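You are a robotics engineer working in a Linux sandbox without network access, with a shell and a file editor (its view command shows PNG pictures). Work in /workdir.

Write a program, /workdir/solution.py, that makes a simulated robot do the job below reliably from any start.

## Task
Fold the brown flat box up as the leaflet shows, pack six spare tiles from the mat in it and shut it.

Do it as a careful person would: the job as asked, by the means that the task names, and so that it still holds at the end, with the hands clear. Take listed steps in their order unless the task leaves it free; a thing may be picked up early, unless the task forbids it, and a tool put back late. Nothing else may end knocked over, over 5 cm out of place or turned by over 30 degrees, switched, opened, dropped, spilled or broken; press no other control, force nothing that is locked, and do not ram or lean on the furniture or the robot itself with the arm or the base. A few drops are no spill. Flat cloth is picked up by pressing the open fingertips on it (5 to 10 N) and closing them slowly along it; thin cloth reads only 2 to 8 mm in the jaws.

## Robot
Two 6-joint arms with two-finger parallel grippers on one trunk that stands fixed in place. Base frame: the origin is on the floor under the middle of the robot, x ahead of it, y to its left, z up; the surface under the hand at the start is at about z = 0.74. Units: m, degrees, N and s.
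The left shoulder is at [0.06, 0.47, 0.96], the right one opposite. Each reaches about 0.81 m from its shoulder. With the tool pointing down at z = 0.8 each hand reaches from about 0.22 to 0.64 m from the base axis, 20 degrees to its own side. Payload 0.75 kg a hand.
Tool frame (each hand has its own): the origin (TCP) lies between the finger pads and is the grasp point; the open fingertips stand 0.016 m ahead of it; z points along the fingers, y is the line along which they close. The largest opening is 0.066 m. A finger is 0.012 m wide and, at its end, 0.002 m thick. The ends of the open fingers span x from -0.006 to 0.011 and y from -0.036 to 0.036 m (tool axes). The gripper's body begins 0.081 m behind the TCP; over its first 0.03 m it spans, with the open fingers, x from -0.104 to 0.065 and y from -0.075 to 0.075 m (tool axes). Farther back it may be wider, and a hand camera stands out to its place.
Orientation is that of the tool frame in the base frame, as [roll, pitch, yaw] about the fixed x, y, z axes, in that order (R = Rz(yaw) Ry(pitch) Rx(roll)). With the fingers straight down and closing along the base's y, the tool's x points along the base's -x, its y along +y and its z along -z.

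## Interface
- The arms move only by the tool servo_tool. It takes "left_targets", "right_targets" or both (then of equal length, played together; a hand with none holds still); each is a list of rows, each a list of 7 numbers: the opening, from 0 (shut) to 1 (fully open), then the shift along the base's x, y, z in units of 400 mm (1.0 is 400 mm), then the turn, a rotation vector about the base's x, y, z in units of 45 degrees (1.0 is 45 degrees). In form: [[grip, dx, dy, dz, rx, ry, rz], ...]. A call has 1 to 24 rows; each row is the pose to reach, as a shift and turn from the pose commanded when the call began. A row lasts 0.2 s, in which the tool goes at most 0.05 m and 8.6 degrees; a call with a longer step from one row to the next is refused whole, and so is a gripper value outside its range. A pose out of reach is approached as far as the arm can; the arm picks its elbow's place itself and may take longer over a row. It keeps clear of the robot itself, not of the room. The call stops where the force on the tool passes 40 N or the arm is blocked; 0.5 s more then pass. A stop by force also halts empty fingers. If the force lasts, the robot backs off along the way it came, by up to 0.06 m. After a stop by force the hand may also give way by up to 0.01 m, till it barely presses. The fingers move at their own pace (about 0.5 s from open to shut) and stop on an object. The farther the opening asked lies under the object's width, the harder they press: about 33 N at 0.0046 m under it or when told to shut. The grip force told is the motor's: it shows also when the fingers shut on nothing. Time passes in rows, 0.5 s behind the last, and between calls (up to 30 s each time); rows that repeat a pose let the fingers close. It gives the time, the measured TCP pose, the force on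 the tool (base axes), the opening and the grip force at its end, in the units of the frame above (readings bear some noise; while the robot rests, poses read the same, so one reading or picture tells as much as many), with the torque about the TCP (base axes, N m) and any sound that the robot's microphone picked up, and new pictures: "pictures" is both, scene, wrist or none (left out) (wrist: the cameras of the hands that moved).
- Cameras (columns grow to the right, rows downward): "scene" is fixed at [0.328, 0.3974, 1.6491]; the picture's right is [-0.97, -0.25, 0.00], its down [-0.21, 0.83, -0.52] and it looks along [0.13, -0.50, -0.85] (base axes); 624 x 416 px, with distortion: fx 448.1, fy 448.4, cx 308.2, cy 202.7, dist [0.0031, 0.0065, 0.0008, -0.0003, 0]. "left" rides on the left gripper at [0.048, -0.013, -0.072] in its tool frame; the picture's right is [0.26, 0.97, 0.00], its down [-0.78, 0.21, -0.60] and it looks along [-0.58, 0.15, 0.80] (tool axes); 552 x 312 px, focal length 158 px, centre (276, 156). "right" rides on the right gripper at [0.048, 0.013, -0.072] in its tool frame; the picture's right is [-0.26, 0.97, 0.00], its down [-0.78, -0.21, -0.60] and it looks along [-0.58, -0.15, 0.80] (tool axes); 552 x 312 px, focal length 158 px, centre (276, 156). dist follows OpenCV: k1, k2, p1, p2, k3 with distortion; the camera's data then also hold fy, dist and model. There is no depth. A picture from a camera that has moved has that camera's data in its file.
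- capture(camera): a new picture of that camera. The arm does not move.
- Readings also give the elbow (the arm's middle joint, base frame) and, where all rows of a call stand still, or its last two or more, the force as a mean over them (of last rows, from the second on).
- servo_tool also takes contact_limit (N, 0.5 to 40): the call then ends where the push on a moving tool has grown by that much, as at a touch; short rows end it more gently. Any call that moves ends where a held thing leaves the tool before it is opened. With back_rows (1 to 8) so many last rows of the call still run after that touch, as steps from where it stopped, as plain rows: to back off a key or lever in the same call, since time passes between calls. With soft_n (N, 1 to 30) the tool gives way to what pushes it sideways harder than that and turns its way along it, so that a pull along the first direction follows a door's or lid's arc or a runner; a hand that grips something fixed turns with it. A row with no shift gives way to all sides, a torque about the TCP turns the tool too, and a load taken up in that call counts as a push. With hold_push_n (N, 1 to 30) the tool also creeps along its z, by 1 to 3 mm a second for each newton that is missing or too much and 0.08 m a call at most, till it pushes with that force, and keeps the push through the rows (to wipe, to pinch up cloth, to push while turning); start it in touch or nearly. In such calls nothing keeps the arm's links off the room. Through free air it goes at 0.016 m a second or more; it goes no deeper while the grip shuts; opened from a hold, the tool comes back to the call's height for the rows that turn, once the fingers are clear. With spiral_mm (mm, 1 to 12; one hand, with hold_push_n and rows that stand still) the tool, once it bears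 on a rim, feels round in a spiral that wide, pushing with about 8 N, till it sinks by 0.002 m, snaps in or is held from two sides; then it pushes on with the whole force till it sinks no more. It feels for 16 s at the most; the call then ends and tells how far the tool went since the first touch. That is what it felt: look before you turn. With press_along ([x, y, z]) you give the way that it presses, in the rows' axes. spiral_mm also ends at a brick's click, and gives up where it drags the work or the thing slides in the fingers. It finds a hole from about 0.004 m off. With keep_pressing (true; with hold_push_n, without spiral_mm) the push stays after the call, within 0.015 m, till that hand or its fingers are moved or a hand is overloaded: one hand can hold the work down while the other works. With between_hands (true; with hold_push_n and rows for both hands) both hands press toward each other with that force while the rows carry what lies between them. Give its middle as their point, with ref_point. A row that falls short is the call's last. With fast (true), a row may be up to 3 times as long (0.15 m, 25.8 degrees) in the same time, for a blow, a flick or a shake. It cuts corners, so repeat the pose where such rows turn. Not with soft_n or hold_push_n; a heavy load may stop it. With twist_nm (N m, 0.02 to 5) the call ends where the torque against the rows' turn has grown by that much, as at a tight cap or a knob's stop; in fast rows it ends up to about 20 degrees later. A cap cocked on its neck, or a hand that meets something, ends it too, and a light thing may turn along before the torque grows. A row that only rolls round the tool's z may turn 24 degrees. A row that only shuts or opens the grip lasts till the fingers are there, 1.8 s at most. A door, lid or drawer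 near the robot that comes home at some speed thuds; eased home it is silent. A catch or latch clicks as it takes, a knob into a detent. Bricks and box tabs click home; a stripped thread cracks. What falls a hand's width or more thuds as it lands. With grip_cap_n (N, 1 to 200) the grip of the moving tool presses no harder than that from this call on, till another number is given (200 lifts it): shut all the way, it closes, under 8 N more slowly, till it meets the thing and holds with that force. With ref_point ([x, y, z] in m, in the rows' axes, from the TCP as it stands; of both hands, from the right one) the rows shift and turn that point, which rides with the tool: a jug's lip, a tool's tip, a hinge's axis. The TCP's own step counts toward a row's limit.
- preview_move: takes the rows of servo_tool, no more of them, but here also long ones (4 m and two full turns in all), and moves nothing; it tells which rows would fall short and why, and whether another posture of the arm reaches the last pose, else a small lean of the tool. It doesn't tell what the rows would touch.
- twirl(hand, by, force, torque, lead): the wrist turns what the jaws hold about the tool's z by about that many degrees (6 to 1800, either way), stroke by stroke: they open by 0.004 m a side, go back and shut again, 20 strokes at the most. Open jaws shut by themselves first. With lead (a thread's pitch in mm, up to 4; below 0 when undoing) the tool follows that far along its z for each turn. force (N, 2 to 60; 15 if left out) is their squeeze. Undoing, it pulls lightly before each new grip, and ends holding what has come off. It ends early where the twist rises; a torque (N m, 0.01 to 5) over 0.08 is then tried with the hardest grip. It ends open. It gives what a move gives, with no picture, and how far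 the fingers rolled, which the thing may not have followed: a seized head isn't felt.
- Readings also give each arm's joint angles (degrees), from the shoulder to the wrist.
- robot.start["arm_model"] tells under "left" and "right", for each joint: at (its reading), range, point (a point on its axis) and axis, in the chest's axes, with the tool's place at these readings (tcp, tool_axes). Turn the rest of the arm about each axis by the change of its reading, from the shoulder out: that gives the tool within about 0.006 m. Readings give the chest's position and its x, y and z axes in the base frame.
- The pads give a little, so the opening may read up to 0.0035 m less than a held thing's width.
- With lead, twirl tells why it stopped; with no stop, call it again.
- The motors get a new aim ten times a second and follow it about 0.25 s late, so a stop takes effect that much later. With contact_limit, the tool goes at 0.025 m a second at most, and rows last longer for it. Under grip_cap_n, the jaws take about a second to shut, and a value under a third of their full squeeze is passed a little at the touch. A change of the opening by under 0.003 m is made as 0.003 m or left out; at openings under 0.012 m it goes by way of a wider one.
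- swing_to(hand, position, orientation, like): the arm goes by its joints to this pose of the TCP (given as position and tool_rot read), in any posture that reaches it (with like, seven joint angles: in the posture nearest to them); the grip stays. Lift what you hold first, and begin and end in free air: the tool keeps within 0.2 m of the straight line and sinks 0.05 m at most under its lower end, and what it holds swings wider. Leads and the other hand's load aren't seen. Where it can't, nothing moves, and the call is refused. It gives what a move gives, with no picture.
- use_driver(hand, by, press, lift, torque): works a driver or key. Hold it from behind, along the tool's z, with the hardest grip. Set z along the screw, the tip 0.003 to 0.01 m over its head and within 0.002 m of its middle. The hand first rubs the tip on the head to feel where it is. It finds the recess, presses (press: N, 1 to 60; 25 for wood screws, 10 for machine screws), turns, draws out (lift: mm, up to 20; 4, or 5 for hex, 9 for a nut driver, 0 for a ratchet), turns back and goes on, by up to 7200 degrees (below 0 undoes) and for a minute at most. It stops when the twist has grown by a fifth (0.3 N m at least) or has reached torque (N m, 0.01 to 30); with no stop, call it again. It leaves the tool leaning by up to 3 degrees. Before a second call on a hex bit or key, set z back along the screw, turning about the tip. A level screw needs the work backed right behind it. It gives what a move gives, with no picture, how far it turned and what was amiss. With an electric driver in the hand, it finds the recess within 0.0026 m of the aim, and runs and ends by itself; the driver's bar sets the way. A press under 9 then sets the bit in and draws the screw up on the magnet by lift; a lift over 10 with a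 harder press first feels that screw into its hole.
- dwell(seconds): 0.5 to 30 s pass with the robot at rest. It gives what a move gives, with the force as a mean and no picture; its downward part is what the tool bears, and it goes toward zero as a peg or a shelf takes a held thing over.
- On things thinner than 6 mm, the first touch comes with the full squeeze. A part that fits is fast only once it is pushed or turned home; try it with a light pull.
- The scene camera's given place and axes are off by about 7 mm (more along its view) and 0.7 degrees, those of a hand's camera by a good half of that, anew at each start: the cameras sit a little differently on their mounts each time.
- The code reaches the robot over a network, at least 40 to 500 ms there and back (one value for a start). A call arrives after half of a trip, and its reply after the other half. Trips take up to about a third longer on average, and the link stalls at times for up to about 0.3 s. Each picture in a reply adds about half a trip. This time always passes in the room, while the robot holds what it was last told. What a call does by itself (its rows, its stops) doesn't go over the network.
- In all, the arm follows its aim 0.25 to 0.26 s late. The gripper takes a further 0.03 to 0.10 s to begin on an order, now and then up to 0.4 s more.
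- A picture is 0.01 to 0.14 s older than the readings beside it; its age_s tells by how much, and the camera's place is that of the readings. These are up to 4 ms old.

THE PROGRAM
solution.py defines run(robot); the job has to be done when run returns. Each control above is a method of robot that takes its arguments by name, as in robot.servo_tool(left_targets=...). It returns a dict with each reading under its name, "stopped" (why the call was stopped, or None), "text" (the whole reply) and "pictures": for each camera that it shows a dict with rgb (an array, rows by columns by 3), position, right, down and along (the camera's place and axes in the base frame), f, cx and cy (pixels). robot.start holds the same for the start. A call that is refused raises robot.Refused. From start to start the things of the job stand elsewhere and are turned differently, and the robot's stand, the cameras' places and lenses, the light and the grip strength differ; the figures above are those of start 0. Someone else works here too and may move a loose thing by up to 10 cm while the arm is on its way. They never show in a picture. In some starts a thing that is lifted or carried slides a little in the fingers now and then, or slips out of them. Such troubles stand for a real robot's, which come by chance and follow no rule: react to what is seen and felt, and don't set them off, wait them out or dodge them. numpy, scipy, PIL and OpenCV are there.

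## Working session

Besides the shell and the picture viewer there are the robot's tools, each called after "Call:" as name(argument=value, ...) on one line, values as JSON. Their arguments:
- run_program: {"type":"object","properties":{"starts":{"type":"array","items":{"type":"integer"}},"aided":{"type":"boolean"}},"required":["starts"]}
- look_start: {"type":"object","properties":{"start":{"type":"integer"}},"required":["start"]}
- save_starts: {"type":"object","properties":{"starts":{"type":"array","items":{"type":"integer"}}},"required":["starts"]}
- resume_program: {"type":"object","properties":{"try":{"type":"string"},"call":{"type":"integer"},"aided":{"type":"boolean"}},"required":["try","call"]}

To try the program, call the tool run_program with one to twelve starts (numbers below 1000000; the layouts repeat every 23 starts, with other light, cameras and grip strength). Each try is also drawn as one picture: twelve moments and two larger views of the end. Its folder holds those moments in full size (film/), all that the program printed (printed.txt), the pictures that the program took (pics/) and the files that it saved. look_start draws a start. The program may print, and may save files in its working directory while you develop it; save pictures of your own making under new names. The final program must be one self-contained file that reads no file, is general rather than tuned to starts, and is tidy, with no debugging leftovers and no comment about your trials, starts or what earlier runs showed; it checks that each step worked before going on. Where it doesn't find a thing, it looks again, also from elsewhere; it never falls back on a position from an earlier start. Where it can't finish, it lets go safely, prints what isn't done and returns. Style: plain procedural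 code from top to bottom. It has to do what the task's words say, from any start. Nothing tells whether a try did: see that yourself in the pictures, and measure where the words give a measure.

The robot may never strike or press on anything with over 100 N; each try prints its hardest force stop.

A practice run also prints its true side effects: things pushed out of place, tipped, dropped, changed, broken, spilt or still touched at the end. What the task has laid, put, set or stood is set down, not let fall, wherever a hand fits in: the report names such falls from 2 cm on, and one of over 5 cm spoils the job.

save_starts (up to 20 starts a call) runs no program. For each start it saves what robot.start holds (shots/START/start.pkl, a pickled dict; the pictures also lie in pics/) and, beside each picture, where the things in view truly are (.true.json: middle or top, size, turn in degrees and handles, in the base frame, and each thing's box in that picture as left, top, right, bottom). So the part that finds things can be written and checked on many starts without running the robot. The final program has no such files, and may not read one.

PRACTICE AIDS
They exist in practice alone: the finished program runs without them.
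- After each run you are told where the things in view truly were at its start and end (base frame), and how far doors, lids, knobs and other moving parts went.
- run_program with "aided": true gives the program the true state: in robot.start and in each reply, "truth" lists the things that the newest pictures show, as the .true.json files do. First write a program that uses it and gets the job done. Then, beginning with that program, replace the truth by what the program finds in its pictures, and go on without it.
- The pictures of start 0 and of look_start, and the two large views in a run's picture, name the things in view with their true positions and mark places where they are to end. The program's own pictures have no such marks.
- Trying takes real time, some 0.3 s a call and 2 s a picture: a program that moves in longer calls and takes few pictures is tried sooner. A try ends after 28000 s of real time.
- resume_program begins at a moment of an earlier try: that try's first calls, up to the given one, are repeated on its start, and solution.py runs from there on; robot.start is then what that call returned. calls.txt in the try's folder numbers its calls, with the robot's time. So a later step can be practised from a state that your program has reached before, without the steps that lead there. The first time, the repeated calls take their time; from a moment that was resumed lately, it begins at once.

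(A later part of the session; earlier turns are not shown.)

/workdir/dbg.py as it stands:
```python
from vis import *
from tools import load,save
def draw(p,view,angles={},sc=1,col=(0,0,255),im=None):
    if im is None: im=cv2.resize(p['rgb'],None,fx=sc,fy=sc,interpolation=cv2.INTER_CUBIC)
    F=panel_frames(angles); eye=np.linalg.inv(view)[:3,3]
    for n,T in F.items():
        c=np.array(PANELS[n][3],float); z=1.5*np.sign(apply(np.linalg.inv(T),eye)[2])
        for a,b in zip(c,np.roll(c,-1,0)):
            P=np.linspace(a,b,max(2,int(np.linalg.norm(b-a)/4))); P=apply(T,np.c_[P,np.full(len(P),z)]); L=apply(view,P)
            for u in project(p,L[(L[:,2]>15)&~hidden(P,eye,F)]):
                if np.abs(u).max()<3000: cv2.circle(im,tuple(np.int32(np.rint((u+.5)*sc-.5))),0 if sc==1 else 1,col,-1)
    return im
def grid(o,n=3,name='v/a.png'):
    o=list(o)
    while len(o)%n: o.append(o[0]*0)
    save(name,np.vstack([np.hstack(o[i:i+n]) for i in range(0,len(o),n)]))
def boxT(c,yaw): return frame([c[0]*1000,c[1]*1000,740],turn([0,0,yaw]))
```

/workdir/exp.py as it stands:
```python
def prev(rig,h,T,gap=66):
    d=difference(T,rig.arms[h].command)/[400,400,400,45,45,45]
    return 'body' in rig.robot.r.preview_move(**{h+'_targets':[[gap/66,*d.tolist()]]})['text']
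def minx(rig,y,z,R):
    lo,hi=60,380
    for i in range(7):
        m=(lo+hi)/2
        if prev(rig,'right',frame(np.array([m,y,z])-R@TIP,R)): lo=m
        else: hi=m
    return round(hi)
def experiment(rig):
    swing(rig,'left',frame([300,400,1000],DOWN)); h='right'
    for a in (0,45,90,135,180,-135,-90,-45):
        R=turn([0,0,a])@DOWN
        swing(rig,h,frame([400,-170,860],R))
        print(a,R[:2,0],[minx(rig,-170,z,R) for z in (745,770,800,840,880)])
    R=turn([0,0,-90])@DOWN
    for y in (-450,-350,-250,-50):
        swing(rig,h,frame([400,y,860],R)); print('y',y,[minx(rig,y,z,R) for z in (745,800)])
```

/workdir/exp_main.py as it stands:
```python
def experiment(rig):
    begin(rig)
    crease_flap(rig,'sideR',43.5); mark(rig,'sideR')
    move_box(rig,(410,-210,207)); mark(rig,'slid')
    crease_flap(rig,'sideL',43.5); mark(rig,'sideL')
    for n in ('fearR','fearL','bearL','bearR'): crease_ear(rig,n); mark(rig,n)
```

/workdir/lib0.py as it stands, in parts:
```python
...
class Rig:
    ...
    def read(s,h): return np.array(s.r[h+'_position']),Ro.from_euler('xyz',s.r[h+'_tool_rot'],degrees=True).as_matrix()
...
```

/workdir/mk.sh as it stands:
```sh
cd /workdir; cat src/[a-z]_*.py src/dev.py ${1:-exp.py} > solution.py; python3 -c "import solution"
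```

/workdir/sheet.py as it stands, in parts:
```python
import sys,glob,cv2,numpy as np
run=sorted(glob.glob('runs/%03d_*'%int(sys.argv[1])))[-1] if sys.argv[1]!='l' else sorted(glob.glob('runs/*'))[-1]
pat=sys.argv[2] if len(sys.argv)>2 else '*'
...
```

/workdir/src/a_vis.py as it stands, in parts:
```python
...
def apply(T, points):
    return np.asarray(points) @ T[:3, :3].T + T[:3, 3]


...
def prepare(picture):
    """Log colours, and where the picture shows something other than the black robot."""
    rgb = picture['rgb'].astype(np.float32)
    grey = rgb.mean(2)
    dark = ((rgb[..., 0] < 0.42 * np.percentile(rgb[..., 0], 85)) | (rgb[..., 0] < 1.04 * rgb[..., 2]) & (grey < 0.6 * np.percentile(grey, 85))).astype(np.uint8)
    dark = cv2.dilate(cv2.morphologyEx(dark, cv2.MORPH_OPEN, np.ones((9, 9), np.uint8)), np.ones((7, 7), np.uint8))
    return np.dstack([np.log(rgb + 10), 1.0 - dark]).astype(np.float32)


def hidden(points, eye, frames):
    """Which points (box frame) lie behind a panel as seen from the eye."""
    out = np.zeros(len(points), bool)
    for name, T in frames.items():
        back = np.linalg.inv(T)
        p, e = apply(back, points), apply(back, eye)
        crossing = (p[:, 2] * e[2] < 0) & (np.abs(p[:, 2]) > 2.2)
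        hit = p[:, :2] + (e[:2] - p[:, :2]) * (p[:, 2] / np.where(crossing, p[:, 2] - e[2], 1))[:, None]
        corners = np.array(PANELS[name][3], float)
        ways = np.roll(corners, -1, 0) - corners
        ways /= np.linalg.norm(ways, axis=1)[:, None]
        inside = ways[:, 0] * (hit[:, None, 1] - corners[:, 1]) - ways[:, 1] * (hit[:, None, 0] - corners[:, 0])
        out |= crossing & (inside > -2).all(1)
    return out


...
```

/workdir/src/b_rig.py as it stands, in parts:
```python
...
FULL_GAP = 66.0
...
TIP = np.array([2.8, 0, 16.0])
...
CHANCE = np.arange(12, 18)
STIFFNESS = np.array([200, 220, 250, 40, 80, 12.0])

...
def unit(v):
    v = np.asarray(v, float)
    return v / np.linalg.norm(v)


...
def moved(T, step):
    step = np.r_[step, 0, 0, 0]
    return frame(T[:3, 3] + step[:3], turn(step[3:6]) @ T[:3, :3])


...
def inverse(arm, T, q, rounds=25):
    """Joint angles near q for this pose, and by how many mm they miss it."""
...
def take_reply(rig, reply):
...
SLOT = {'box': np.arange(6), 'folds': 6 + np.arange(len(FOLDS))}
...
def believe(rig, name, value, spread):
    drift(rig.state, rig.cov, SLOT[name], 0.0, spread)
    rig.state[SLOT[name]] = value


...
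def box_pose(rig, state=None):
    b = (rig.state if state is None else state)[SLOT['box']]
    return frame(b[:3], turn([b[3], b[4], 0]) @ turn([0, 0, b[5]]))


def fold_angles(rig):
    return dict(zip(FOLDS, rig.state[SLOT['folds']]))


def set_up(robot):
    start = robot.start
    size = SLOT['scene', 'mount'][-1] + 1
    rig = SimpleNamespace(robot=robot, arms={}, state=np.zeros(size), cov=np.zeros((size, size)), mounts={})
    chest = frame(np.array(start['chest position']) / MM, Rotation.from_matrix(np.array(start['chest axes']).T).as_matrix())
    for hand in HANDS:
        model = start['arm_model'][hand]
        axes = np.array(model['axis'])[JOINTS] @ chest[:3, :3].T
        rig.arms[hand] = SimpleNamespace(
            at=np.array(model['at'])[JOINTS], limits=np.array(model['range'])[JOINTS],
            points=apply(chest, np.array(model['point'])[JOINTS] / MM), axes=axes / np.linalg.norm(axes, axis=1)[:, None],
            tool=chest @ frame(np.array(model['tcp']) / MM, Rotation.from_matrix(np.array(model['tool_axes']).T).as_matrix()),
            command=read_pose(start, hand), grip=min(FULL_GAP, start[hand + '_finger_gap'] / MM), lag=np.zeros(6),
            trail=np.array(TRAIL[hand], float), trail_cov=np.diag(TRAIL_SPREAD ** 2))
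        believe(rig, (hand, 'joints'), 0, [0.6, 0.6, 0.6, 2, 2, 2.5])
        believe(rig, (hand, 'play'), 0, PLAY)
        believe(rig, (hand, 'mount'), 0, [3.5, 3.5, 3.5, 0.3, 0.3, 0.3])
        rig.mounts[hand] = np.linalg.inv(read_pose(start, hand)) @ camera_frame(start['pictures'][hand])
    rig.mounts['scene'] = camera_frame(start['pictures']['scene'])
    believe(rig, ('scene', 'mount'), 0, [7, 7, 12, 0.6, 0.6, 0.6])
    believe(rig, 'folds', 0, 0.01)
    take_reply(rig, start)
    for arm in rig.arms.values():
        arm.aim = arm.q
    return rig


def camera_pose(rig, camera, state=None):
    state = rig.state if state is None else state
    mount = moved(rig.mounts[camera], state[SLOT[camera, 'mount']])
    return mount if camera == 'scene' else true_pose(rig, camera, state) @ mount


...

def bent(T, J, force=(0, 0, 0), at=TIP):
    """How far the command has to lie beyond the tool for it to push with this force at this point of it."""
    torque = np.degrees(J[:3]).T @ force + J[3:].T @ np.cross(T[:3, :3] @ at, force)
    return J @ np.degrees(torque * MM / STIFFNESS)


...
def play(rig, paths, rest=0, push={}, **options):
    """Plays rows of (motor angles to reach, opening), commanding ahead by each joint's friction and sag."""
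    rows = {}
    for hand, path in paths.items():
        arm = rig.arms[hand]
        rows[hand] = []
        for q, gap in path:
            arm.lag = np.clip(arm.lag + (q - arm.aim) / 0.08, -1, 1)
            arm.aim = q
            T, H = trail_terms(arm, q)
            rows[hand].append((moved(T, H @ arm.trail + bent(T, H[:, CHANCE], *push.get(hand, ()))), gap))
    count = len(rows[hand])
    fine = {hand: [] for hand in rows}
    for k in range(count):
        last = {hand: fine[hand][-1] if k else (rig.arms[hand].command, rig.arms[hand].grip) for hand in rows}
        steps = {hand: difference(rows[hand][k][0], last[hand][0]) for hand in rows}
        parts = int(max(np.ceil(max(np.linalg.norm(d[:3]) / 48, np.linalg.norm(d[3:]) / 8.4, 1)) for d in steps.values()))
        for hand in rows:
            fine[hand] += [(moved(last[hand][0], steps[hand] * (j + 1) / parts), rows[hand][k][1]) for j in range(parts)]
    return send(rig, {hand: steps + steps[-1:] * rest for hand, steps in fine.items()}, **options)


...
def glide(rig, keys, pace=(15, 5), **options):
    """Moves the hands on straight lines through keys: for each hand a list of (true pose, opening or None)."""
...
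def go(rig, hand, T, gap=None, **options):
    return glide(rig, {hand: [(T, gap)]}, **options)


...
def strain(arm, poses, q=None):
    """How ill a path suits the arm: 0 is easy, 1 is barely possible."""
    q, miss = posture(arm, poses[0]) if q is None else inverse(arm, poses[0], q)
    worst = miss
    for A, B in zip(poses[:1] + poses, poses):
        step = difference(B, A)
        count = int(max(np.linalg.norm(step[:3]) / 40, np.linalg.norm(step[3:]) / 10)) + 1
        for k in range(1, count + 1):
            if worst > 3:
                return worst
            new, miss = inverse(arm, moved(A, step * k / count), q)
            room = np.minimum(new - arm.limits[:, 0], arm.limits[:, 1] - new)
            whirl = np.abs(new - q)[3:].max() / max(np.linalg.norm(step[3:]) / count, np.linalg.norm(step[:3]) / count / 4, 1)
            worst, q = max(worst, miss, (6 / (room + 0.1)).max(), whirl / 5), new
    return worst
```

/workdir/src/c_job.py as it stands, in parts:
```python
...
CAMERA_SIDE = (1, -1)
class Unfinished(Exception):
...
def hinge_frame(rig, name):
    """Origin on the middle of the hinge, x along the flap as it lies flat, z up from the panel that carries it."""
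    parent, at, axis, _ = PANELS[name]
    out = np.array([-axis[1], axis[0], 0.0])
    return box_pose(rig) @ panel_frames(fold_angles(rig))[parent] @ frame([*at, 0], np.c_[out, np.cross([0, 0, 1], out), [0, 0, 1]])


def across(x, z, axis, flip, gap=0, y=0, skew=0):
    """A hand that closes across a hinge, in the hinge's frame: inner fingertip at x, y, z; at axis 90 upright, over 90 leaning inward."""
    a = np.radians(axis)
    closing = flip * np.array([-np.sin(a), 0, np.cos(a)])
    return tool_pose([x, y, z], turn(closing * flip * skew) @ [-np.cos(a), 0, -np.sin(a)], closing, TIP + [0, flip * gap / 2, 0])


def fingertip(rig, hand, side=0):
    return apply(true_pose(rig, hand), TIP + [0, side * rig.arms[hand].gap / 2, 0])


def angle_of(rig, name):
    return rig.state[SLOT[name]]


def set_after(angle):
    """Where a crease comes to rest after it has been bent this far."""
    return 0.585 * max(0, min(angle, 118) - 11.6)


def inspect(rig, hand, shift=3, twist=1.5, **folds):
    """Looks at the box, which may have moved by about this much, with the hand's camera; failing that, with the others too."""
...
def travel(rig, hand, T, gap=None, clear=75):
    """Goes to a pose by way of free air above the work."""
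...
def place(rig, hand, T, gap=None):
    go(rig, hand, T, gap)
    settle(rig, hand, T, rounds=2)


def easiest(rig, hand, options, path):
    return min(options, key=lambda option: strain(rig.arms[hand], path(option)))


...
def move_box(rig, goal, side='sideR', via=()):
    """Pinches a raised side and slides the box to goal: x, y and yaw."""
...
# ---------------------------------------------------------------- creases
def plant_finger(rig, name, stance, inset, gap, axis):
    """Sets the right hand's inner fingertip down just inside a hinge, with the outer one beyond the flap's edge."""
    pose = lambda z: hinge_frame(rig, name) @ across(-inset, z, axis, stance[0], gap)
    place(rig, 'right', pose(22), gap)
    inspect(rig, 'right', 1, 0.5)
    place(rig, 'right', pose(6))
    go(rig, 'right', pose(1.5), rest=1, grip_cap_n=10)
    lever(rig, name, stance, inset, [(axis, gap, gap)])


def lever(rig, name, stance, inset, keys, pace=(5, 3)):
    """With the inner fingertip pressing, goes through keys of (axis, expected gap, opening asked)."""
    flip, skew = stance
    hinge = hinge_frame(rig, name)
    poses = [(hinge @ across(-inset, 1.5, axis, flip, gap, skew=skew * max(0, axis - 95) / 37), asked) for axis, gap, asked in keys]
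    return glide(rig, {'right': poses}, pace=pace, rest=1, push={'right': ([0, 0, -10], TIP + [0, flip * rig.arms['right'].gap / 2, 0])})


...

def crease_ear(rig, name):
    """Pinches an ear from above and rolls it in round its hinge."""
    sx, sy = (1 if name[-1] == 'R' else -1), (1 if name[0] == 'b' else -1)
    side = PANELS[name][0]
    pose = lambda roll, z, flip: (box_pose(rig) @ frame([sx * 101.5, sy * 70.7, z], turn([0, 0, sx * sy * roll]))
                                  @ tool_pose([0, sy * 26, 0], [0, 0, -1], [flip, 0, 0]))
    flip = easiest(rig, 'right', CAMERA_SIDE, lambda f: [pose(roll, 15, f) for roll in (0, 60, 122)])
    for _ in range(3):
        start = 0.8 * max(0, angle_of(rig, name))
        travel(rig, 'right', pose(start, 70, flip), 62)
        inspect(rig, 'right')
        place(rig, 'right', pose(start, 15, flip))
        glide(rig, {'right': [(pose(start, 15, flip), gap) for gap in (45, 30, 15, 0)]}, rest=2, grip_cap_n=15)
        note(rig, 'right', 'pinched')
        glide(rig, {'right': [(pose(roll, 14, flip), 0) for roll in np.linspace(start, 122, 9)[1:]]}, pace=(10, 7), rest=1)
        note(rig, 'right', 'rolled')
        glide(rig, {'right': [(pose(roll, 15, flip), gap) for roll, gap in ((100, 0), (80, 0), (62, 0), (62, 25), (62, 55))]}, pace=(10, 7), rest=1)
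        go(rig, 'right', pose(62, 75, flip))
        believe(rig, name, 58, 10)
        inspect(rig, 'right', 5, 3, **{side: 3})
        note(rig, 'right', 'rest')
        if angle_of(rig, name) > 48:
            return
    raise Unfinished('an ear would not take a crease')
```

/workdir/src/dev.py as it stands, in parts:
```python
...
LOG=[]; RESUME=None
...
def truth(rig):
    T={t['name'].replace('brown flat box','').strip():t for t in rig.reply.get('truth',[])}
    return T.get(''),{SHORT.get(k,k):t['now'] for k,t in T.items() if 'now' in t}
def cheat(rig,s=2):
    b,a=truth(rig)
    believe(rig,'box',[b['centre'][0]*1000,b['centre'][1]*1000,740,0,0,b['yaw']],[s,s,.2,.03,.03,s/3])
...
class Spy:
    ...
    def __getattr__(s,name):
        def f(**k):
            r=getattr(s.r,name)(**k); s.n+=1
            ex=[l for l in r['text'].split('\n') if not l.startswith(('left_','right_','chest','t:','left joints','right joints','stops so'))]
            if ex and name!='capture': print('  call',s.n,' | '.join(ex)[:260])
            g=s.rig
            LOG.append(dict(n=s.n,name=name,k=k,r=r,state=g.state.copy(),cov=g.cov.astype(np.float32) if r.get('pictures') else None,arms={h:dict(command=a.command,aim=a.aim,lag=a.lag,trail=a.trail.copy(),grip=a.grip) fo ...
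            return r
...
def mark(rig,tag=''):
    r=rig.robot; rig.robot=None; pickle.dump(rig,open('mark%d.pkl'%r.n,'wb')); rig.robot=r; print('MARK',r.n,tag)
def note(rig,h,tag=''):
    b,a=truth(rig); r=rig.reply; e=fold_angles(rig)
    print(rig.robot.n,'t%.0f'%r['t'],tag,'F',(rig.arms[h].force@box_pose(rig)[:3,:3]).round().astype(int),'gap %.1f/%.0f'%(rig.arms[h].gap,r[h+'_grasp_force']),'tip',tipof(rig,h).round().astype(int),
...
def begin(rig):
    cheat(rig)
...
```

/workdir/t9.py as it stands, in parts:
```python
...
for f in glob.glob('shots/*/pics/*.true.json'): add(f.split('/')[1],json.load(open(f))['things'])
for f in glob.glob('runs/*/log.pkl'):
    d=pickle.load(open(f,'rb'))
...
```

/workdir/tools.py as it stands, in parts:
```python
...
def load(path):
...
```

Call:
run_program(starts=[14], aided=true)

```text
start 14: the program ran to its end; ended at 166 s after 351 calls; force stops 0; side effects: none; picture: runs/029_start14/film.png
truly, at the start (base frame, m): brown flat box middle [0.416, -0.17, 0.741], turned -175.0 degrees; spare tile middle [0.389, 0.31, 0.757], turned 162.0 degrees; brown flat box inside top [0.416, -0.172, 0.743], turned -175.0 degrees; spare tile middle [0.434, 0.126, 0.757], turned 165.0 degrees; spare tile middle [0.352, 0.144, 0.757], turned 163.0 degrees; spare tile middle [0.452, 0.209, 0.757], turned 170.0 degrees; spare tile middle [0.37, 0.227, 0.757], turned 175.0 degrees; spare tile middle [0.471, 0.292, 0.757], turned 172.0 degrees; mat middle [0.411, 0.218, 0.744], turned 168.0 degrees; brown flat box right front ear middle [0.285, -0.084, 0.741], turned to -0.0 degrees (shut 90.0, open 0.0); brown flat box right side middle [0.293, -0.181, 0.741], turned to 0.0 degrees (shut 90.0, open 0.0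); brown flat box wall top middle [0.405, -0.05, 0.741], turned to -0.0 degrees (shut 90.0, open 0.0); brown flat box front wall middle [0.407, -0.075, 0.741], turned to -0.0 degrees (shut 90.0, open 0.0); brown flat box inner wall middle [0.403, -0.026, 0.741], turned to 0.0 degrees (shut 90.0, open 0.0); brown flat box right back ear middle [0.302, -0.276, 0.741], turned to 0.0 degrees (shut 90.0, open 0.0); brown flat box back wall middle [0.424, -0.265, 0.741], turned to -0.0 degrees (shut 90.0, open 0.0)
truly, at the end (base frame, m): brown flat box middle [0.416, -0.17, 0.741], turned -175.0 degrees; spare tile middle [0.389, 0.31, 0.757], turned 162.0 degrees; brown flat box inside top [0.416, -0.172, 0.743], turned -175.0 degrees; spare tile middle [0.434, 0.126, 0.757], turned 165.0 degrees; spare tile middle [0.352, 0.144, 0.757], turned 163.0 degrees; spare tile middle [0.452, 0.209, 0.757], turned 170.0 degrees; spare tile middle [0.37, 0.227, 0.757], turned 175.0 degrees; spare tile middle [0.471, 0.292, 0.757], turned 172.0 degrees; brown flat box wall top middle [0.405, -0.05, 0.741], turned to -0.0 degrees (shut 90.0, open 0.0); brown flat box inner wall middle [0.403, -0.026, 0.741], turned to 0.0 degrees (shut 90.0, open 0.0); brown flat box front wall middle [0.407, -0.075, 0.741], turned to -0.0 degrees (shut 90.0, open 0.0); brown flat box right front ear middle [0.285, -0.084, 0.741], turned to -0.0 degrees (shut 90.0, open 0.0); brown flat box left front ear middle [0.53, -0.062, 0.741], turned to -0.0 degrees (shut 90.0, open 0.0); brown flat box right side middle [0.293, -0.181, 0.741], turned to 0.0 degrees (shut 90.0, open 0.0); brown flat box left side middle [0.539, -0.159, 0.741], turned to 0.0 degrees (shut 90.0, open 0.0); brown flat box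 back wall middle [0.424, -0.265, 0.741], turned to -0.0 degrees (shut 90.0, open 0.0)
truly, parts that move: brown flat box right front ear turns from 90 (shut) to 0 (open) degrees: -0 at the start, -0 to -0 on the way, -0 at the end; brown flat box right side turns from 90 (shut) to 0 (open) degrees: 0 at the start, 0 to 0 on the way, 0 at the end; brown flat box wall top turns from 90 (shut) to 0 (open) degrees: -0 at the start, -0 to -0 on the way, -0 at the end; brown flat box front wall turns from 90 (shut) to 0 (open) degrees: -0 at the start, -0 to -0 on the way, -0 at the end; brown flat box inner wall turns from 90 (shut) to 0 (open) degrees: 0 at the start, 0 to 0 on the way, 0 at the end; brown flat box right back ear turns from 90 (shut) to 0 (open) degrees: 0 at the start, 0 to 0 on the way, 0 at the end; brown flat box back wall turns from 90 (shut) to 0 (open) degrees: -0 at the start, -0 to -0 on the way, -0 at the end; brown flat box left side turns from 90 (shut) to 0 (open) degrees: 0 at the start, 0 to 0 on the way, 0 at the end
0 [-1.  0.] [200, 195, 185, 62, 62]
45 [-0.7 -0.7] [235, 228, 215, 62, 62]
90 [-0. -1.] [235, 232, 220, 62, 62]
135 [ 0.7 -0.7] [238, 232, 218, 62, 62]
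180 [ 1. -0.] [202, 200, 188, 62, 62]
out of reach right [ 41.  27.  91.  -0.  62. 175.] 4.841967135973503
-135 [0.7 0.7] [62, 62, 62, 62, 62]
-90 [-0.  1.] [238, 235, 222, 62, 62]
-45 [-0.7  0.7] [238, 232, 218, 62, 62]
y -450 [245, 230]
y -350 [238, 222]
y -250 [238, 222]
y -50 [238, 222]
```

```bash
cd /workdir
sed -i 's/^from vis import \*/from solution import */' dbg.py
cat > fits.py <<'E'
import sys,glob,pickle,types
from dbg import *
def openrun(r):
    run=sorted(glob.glob('runs/%03d_*'%int(r)))[-1] if r!='l' else sorted(glob.glob('runs/*'))[-1]
    if '/' in str(r): run=r
    st,L,s,c=pickle.load(open(run+'/log.pkl','rb'))
    if 'arm_model' not in st or 'pictures' not in st or len(st['pictures'])<3:
        rig=pickle.load(open(sorted(glob.glob(run+'/mark*.pkl'))[0],'rb'))
    else: rig=set_up(types.SimpleNamespace(start=st))
    return rig,L
def restore(rig,e,after=False):
    take_reply(rig,e['r']); rig.state=e['after' if after and 'after' in e else 'state'].copy()
    if e['cov'] is not None: rig.cov=e['cov'].astype(float)
if __name__=='__main__':
    rig,L=openrun(sys.argv[1]); want=[int(a) for a in sys.argv[2:]]; o=[]
    caps=[e for e in L if e['r'].get('pictures')]
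    if not want: print([(e['n'],list(e['r']['pictures'])[0][0],e.get('fit') and '%d/%.2f'%e['fit']) for e in caps])
    for e in caps:
        if e['n'] in want:
            restore(rig,e,True)
            for cam,p in e['r']['pictures'].items():
                sc=1.5 if len(want)<=4 else 1
                im=draw(p,np.linalg.inv(camera_pose(rig,cam))@box_pose(rig),fold_angles(rig),sc)
                im=cv2.resize(im,(int(552*sc),int(312*sc)),interpolation=cv2.INTER_AREA); cv2.putText(im,'%d %s'%(e['n'],e.get('fit') and '%d/%.2f'%e['fit']),(3,18),0,.6,(0,0,255),2); o.append(im)
    if o: grid(o,2 if len(want)<=4 else 3)
E
cp exp_main.py exp.py; sh mk.sh; python3 fits.py 28; python3 fits.py 28 148 158 137 161
python3 - <<'E'
from fits import *
rig,L=openrun(28)
print([(e['n'],[round(v*1000) for v in t['centre'][:2]],t['yaw']) for e in L for t in e['r'].get('truth',[]) if t['name']=='brown flat box' and e['name']=='capture'])
E
```

```text
[(6, 'r', '80/0.61'), (10, 'r', '68/0.58'), (20, 'r', '56/0.70'), (24, 'r', '68/0.67'), (31, 'r', '53/0.70'), (34, 'r', '68/0.69'), (41, 'r', '49/0.69'), (45, 'r', '66/0.68'), (53, 'r', '47/0.62'), (60, 'r', '101/0.70'), (65, 'r', '93/0.64'), (71, 'r', '56/0.63'), (74, 'r', '46/0.70'), (83, 'r', '40/0.66'), (87, 'r', '46/0.69'), (97, 'r', '37/0.70'), (100, 'r', '46/0.72'), (111, 'r', '37/0.73'), (114, 'r', '47/0.65'), (123, 'r', '40/0.78'), (127, 'r', '45/0.79'), (136, 'r', '36/0.72'), (139, 'r', '43/0.81'), (147, 'r', '28/0.40'), (149, 'r', '30/0.47'), (157, 'r', '15/0.71'), (163, 'r', '82/0.64'), (172, 'r', None), (173, 's', None), (174, 'r', None)]
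[(6, [416, -170], -175.0), (10, [416, -170], -175.0), (20, [422, -169], -175.0), (24, [422, -169], -174.0), (31, [428, -170], -174.0), (34, [427, -170], -174.0), (41, [432, -173], -172.0), (45, [432, -174], -172.0), (53, [442, -181], -178.0), (60, [440, -182], -177.0), (65, [416, -206], -154.0), (71, [416, -206], -154.0), (74, [416, -206], -154.0), (83, [410, -211], -153.0), (87, [410, -211], -153.0), (97, [401, -215], -153.0), (100, [400, -216], -153.0), (111, [392, -226], -150.0), (114, [389, -229], -149.0), (123, [386, -232], -148.0), (127, [386, -232], -148.0), (136, [383, -235], -148.0), (139, [383, -235], -147.0), (147, [381, -237], -147.0), (149, [380, -238], -147.0), (157, [374, -237], -149.0), (163, [374, -237], -149.0), (172, [325, -333], 156.0), (173, [325, -333], 156.0), (174, [325, -333], 156.0)]
```

View /workdir/v/a.png

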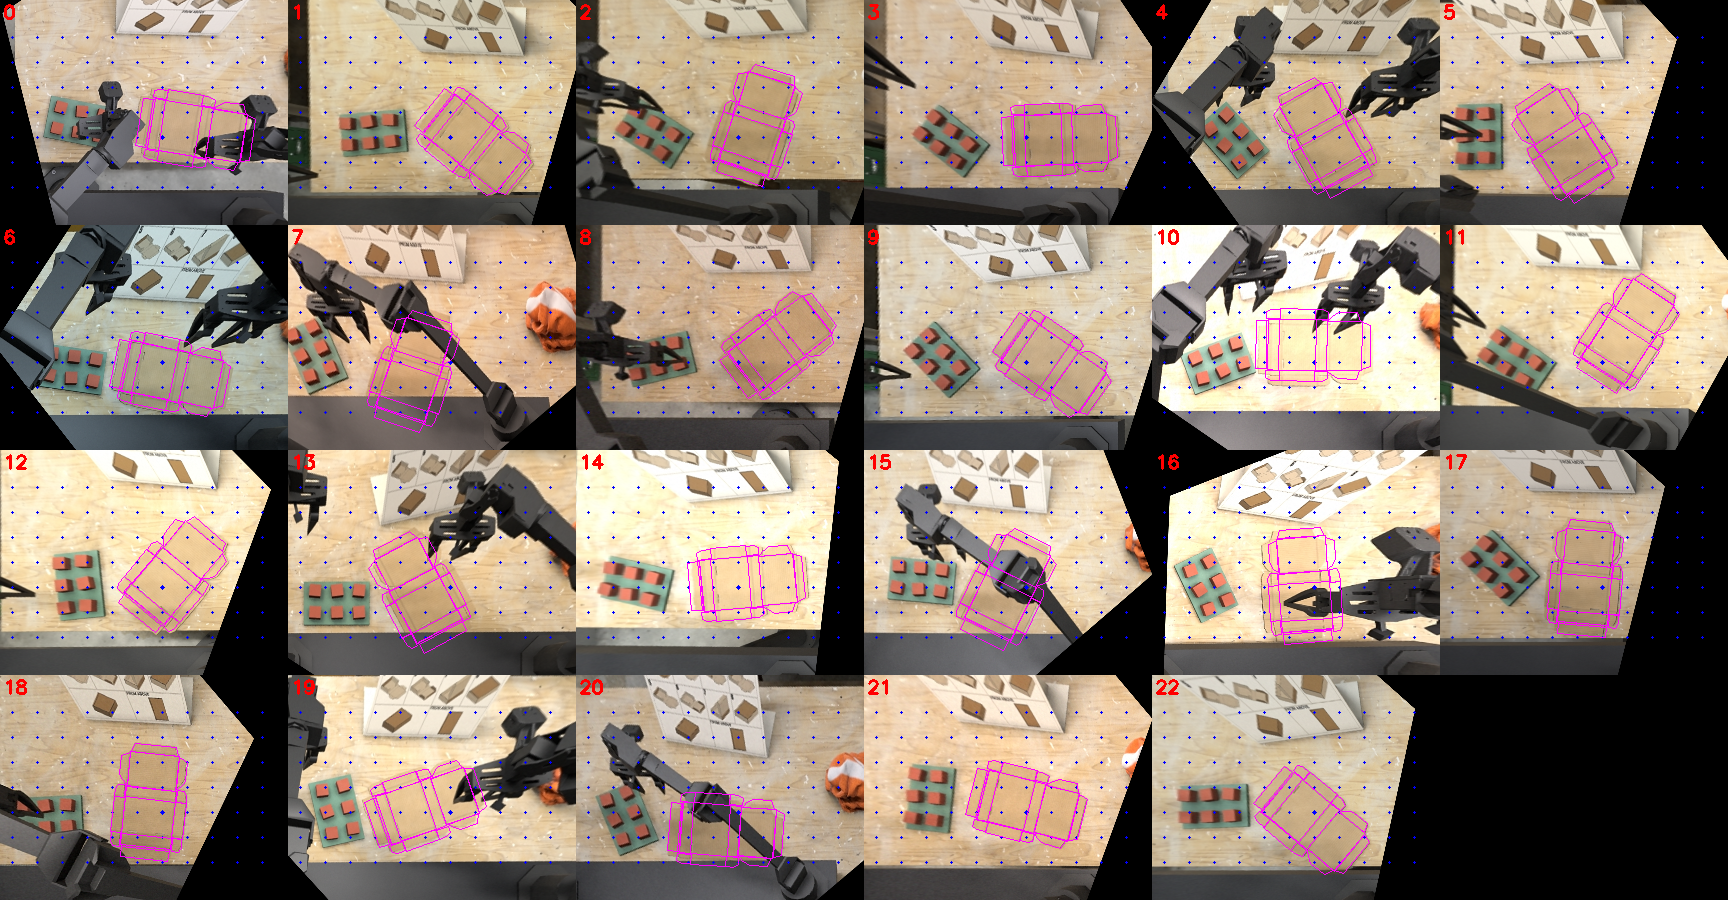

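```bash
cd /workdir && rm v/a.png; python3 fits.py 28 147 157 136 163
```

```text
Traceback (most recent call last):
  File "/workdir/fits.py", line 20, in <module>
    restore(rig,e,True)
    ~~~~~~~^^^^^^^^^^^^
  File "/workdir/fits.py", line 12, in restore
    take_reply(rig,e['r']); rig.state=e['after' if after and 'after' in e else 'state'].copy()
    ~~~~~~~~~~^^^^^^^^^^^^
  File "/workdir/solution.py", line 329, in take_reply
    arm.read = read_pose(reply, hand)
               ~~~~~~~~~^^^^^^^^^^^^^
  File "/workdir/solution.py", line 323, in read_pose
    return frame(np.array(reply[hand + '_position']) / MM, Rotation.from_euler('xyz', reply[hand + '_tool_rot'], degrees=True).as_matrix())
                          ~~~~~^^^^^^^^^^^^^^^^^^^^
KeyError: 'left_position'
```

View /workdir/v/a.png

```text
The path /workdir/v/a.png does not exist. Please provide a valid path.
```

```bash
cd /workdir && python3 - <<'E'
s=open('fits.py').read()
s=s.replace("    take_reply(rig,e['r']); rig","    take_reply(rig,e['prev']); rig")
s=s.replace("    return rig,L\n","    r=st\n    for e in L:\n        if 'left_position' in e['r']: r=e['r']\n        e['prev']=r\n    return rig,L\n")
open('fits.py','w').write(s)
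E
python3 fits.py 28 147 157 136 163
```

```text
(no output)
```

View /workdir/v/a.png

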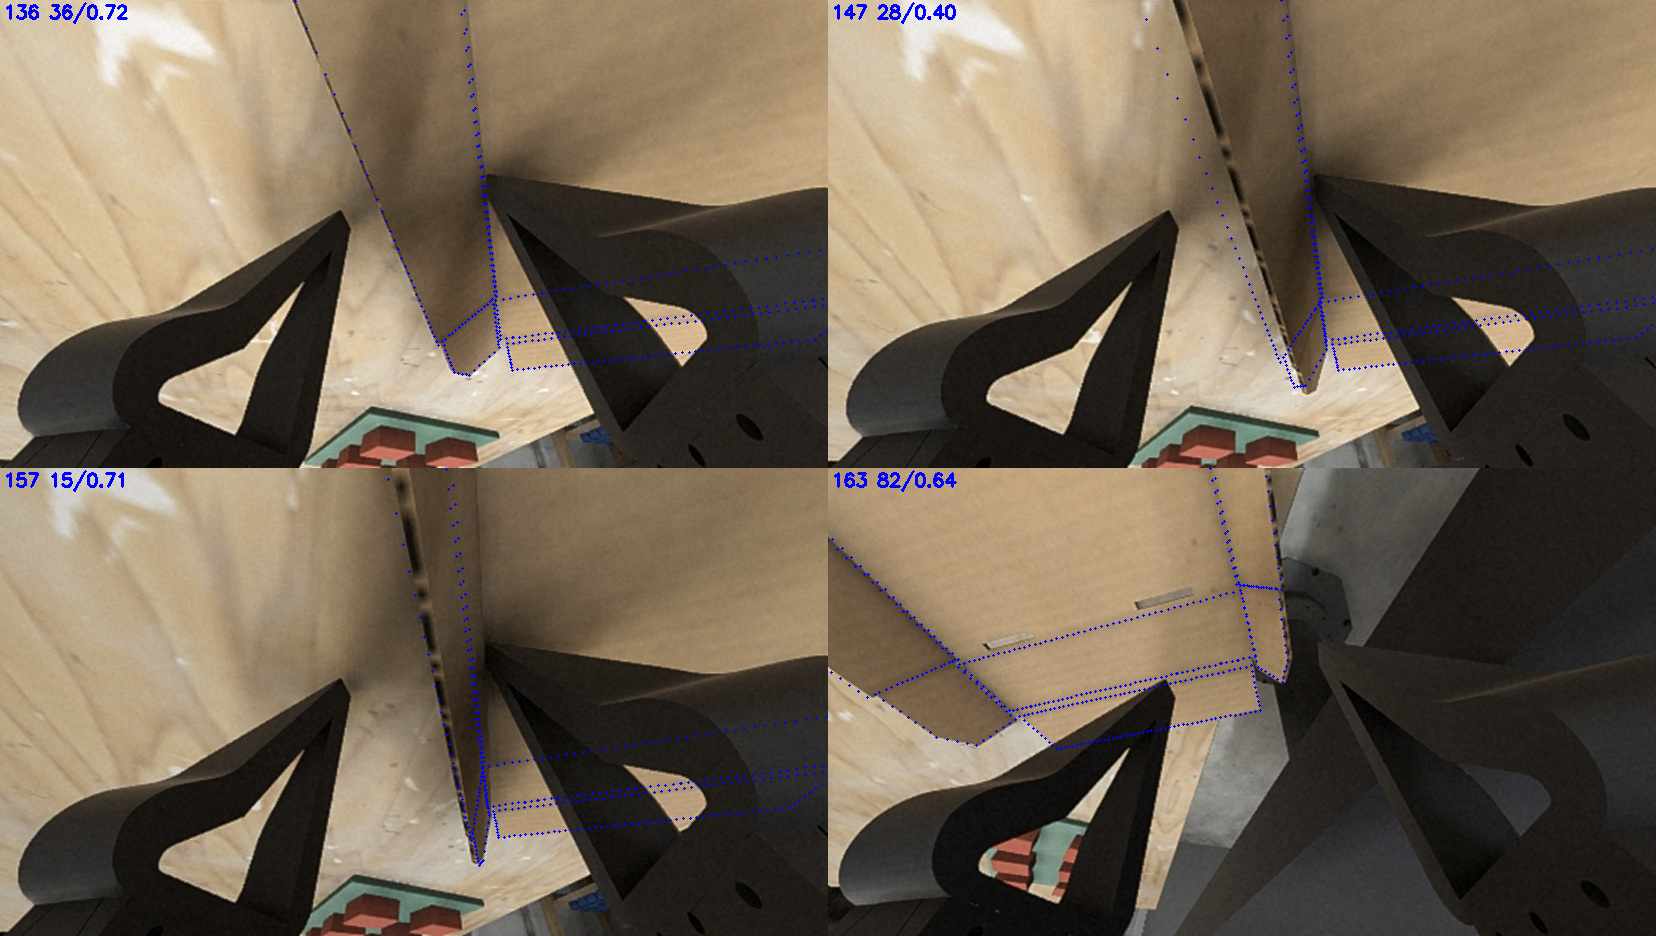

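```bash
cd /workdir && cat > t10.py <<'E'
from fits import *
rig,L=openrun(28); P=[e['r']['pictures']['right'] for e in L if e['n'] in (147,157)]
for s in (2,6,7,10,17,20): P.append(load('shots/%d/pics/000_right'%s))
P.append(load('shots/6/pics/000_left'))
o=[]
for p in P:
    rgb=cv2.GaussianBlur(p['rgb'].astype(np.float32),(0,0),1.5); ch=np.log((rgb[...,0]+3)/(rgb[...,2]+3)); g=rgb.mean(2)
    f=(slice(255,275),slice(95,125)); br=g>np.percentile(g,80)
    print('finger ch %.2f %.2f g %.0f | bright ch %.2f g %.0f'%(np.median(ch[g<np.percentile(g,15)]),np.percentile(ch[g<np.percentile(g,15)],95),np.percentile(g,10),np.median(ch[br]),np.median(g[br])))
    a=p['rgb'].copy(); a[prepare(p)[...,3]<.5,2]=160
    o.append(cv2.resize(np.vstack([a,np.dstack([np.clip(ch*250+50,0,255).astype(np.uint8)]*3)]),None,fx=.6,fy=.6,interpolation=cv2.INTER_AREA))
grid(o,5)
E
python3 t10.py
```

```text
finger ch 0.27 0.36 g 29 | bright ch 0.27 g 189
finger ch 0.27 0.38 g 24 | bright ch 0.27 g 167
finger ch 0.21 0.30 g 21 | bright ch 0.24 g 185
finger ch 0.16 0.26 g 18 | bright ch 0.23 g 184
finger ch 0.44 0.55 g 17 | bright ch 0.39 g 157
finger ch 0.21 0.31 g 28 | bright ch 0.24 g 222
finger ch 0.12 0.20 g 19 | bright ch 0.20 g 181
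finger ch 0.10 0.21 g 18 | bright ch 0.15 g 167
finger ch 0.09 0.23 g 14 | bright ch 0.26 g 183
```

View /workdir/v/a.png

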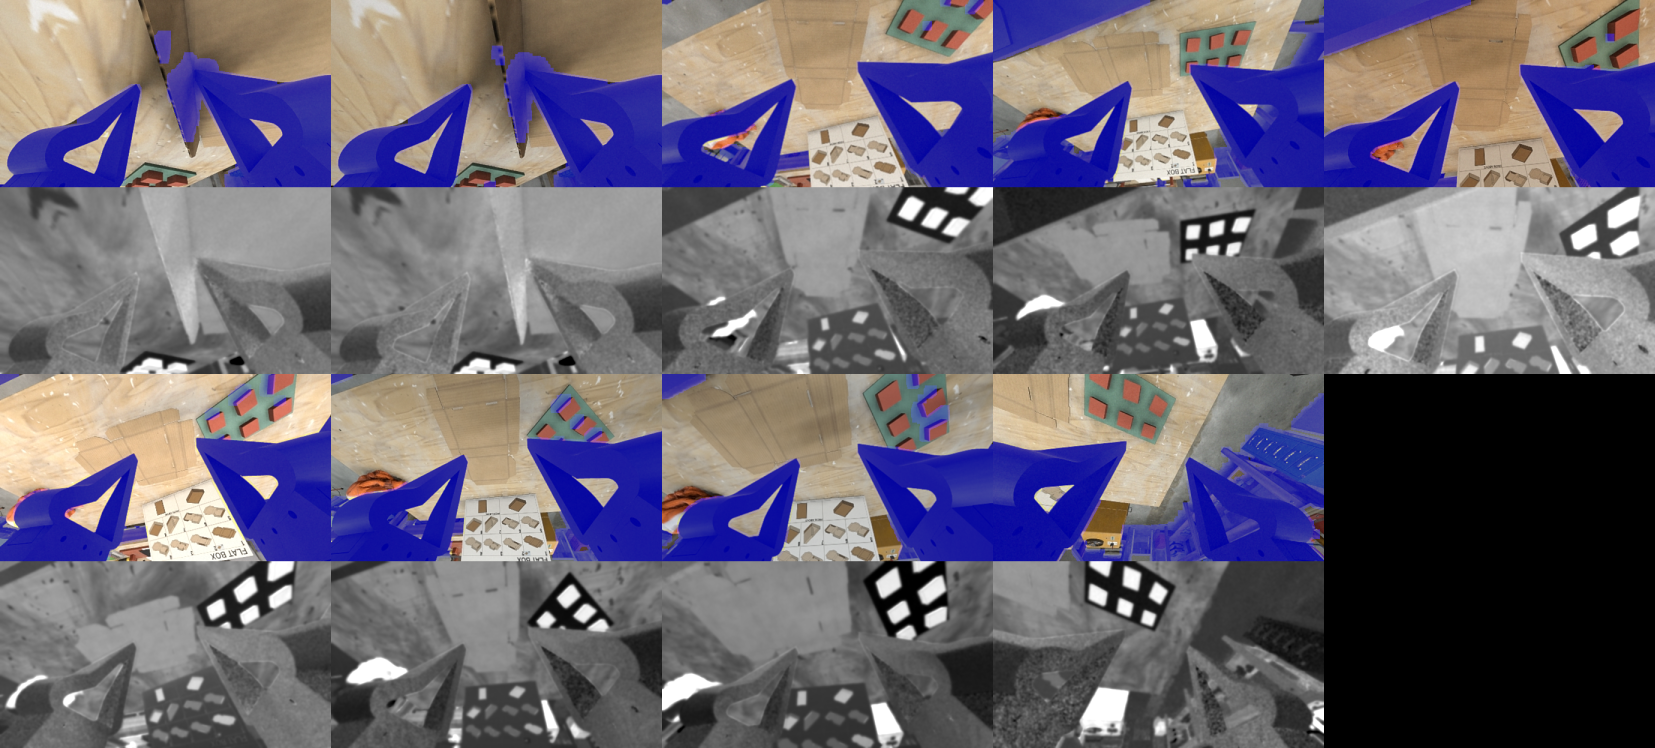

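```bash
cd /workdir && python3 - <<'E'
s=open('src/a_vis.py').read()
a=s.index("    rgb = picture['rgb'].astype(np.float32)\n    grey = rgb.mean(2)"); b=s.index("def hidden")
s=s[:a]+'''    rgb = picture['rgb'].astype(np.float32)
    soft = cv2.GaussianBlur(rgb, (0, 0), 1.2) + 3
    grey, warmth = soft.mean(2), np.log(soft[..., 0] / soft[..., 2])
    bright = np.percentile(grey, 85)
    dark = (grey < 0.45 * bright) & (warmth < min(np.median(warmth[grey < np.percentile(grey, 12)]), 0.45) + 0.2)
    dark = cv2.dilate(cv2.morphologyEx(dark.astype(np.uint8), cv2.MORPH_OPEN, np.ones((7, 7), np.uint8)), np.ones((7, 7), np.uint8))
    return np.dstack([np.log(rgb + 10), 1.0 - dark]).astype(np.float32)


'''+s[b:]
open('src/a_vis.py','w').write(s)
s=open('src/b_rig.py').read()
s=s.replace('''            rows[hand].append((moved(T, H @ arm.trail + bent(T, H[:, CHANCE], *push.get(hand, ()))), gap))
''','''            ahead = H @ arm.trail
            if hand in push:
                force, at = push[hand]
                give = bent(T, H[:, CHANCE], unit(force), at)
                parts = unit(force) @ H[:3, CHANCE] * arm.trail[:6]
                ahead += give * (np.linalg.norm(force) + (np.abs(parts).sum() - parts @ arm.lag) / (give[:3] @ unit(force)))
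            rows[hand].append((moved(T, ahead), gap))
''')
s=s.replace("def bent(T, J, force=(0, 0, 0), at=TIP):","def bent(T, J, force, at):")
s=s.replace('''            new, miss = inverse(arm, moved(A, step * k / count), q)
''','''            T = moved(A, step * k / count)
            new, miss = inverse(arm, T, q)
            hull = apply(T, HULL)
            miss = max(miss, 1 + np.minimum(PLATFORM[0] - hull[:, 0], PLATFORM[1] - hull[:, 2]).max() / 15)
''')
s=s.replace("STIFFNESS = ","PLATFORM = (180.0, 840.0)\nHULL = np.array([(x * w, y * h, z) for x in (-1, 1) for y in (-1, 1) for w, h, z in ((5, 36, 16), (22, 56, -25), (22, 62, -70), (35, 75, -100), (40, 40, -190))])\nSTIFFNESS = ")
open('src/b_rig.py','w').write(s)
s=open('src/c_job.py').read()
a=s.index("def plant_finger"); b=s.index("def crease_ear")
s=s[:a]+'''def lever(rig, hinge, stance, keys, pace=(5, 3), **options):
    """With the right hand's inner fingertip pressing, goes through keys of (inset, axis, expected gap, opening asked)."""
    flip, skew = stance
    poses = [(hinge @ across(-inset, 1.5, axis, flip, gap, skew=skew * max(0, axis - 95) / 37), asked) for inset, axis, gap, asked in keys]
    return glide(rig, {'right': poses}, pace=pace, rest=1, push={'right': ([0, 0, -8], TIP + [0, flip * rig.arms['right'].gap / 2, 0])}, **options)


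def crease_flap(rig, name, length, inset=8, wanted=52):
    """With one fingertip inside a hinge and the other at the flap's edge, levers the flap up, stroke by stroke,
    till the jaws can shut on it and bend it past upright."""
    arm, home = rig.arms['right'], hinge_frame(rig, name)
    stance = easiest(rig, 'right', [(flip, skew) for skew in (0, 20, -20) for flip in CAMERA_SIDE],
                     lambda s: [home @ across(-inset, 0, axis, s[0], 40, skew=s[1] * (axis - 95) / 37) for axis in (95, 132)])
    wide = min(FULL_GAP, length + inset + 8)
    pose = lambda z, axis=90: hinge_frame(rig, name) @ across(-inset, z, axis, stance[0], wide)
    travel(rig, 'right', pose(70), wide)
    inspect(rig, 'right')
    for _ in range(9):
        angle = angle_of(rig, name)
        if angle > wanted:
            return
        axis = 86.5 if angle < 7 else 90
        place(rig, 'right', pose(20, axis), wide)
        inspect(rig, 'right', 1, 0.5)
        place(rig, 'right', pose(7, axis))
        hinge, span = hinge_frame(rig, name), length * np.cos(np.radians(angle)) + inset
        lever(rig, hinge, stance, [(inset, axis, wide, wide)], grip_cap_n=10)
        lever(rig, hinge, stance, [(inset, axis, span, span - 8), (inset, axis, span, 0)])
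        note(rig, 'right', 'shut')
        if arm.gap < 0.7 * span:
            lever(rig, hinge, stance, [(inset, 90, inset + 2, 0), (inset, 132, inset, 0)])
        else:
            lever(rig, hinge, stance, [(inset, axis + 6, span, 0)], pace=(5, 0.7 if angle < 7 else 2), grip_cap_n=7)
            lever(rig, hinge, stance, [(inset, 110, span - 2, 0), (inset, 130, span - 6, 0)])
        note(rig, 'right', 'top')
        reached = 0 if arm.gap < 1 else 116 if arm.gap < 0.45 * span else 128 - np.degrees(np.arcsin(min(1, (arm.gap + 1) / (length + 1))))
        lever(rig, hinge, stance, [(inset, 130, arm.gap, arm.gap), (inset, 122, wide, wide), (inset, 100, wide, wide)], pace=(4, 4))
        lever(rig, home, stance, [(inset / 2, 92, wide, wide)])
        before, believed = fingertip(rig, 'right', stance[0]), apply(hinge, [-inset / 2, 0, 0])
        rig.state[SLOT['box'][:2]] += (before - believed)[:2]
        go(rig, 'right', pose(50))
        believe(rig, name, max(angle, set_after(reached)), 10)
        inspect(rig, 'right', 4, 3)
        note(rig, 'right', 'rest')
    raise Unfinished('the %s would not take a crease' % name)


'''+s[b:]
open('src/c_job.py','w').write(s)
s=open('src/dev.py').read()
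s=s.replace("    return f\ndef run","""    LOG[-1]['truth']=truth(rig)
    if FIX:
        b,a=truth(rig)
        for k,v in a.items():
            if k in SLOT and abs(v-rig.state[SLOT[k]])>7 and rig.cov[SLOT[k],SLOT[k]]>.05: print('   FIX',rig.robot.n,k,round(v),round(rig.state[SLOT[k]])); believe(rig,k,v,3)
        if b and (np.linalg.norm(np.array(b['centre'][:2])*1000-rig.state[:2])>12 or abs((b['yaw']-rig.state[5]+180)%360-180)>5): print('   FIX box',rig.robot.n); cheat(rig); return True
    return f
FIX=True
def run""")
open('src/dev.py','w').write(s)
E
cat > exp.py <<'E'
def experiment(rig):
    begin(rig); P=(415,-210,207)
    crease_flap(rig,'sideR',43.5); mark(rig,'sideR')
    move_box(rig,P); mark(rig,'slid')
    crease_flap(rig,'sideL',43.5); mark(rig,'sideL')
    move_box(rig,P)
    for n in ('fearR','fearL','bearL','bearR'): crease_ear(rig,n); mark(rig,n)
E
sh mk.sh
```

```text
(no output)
```

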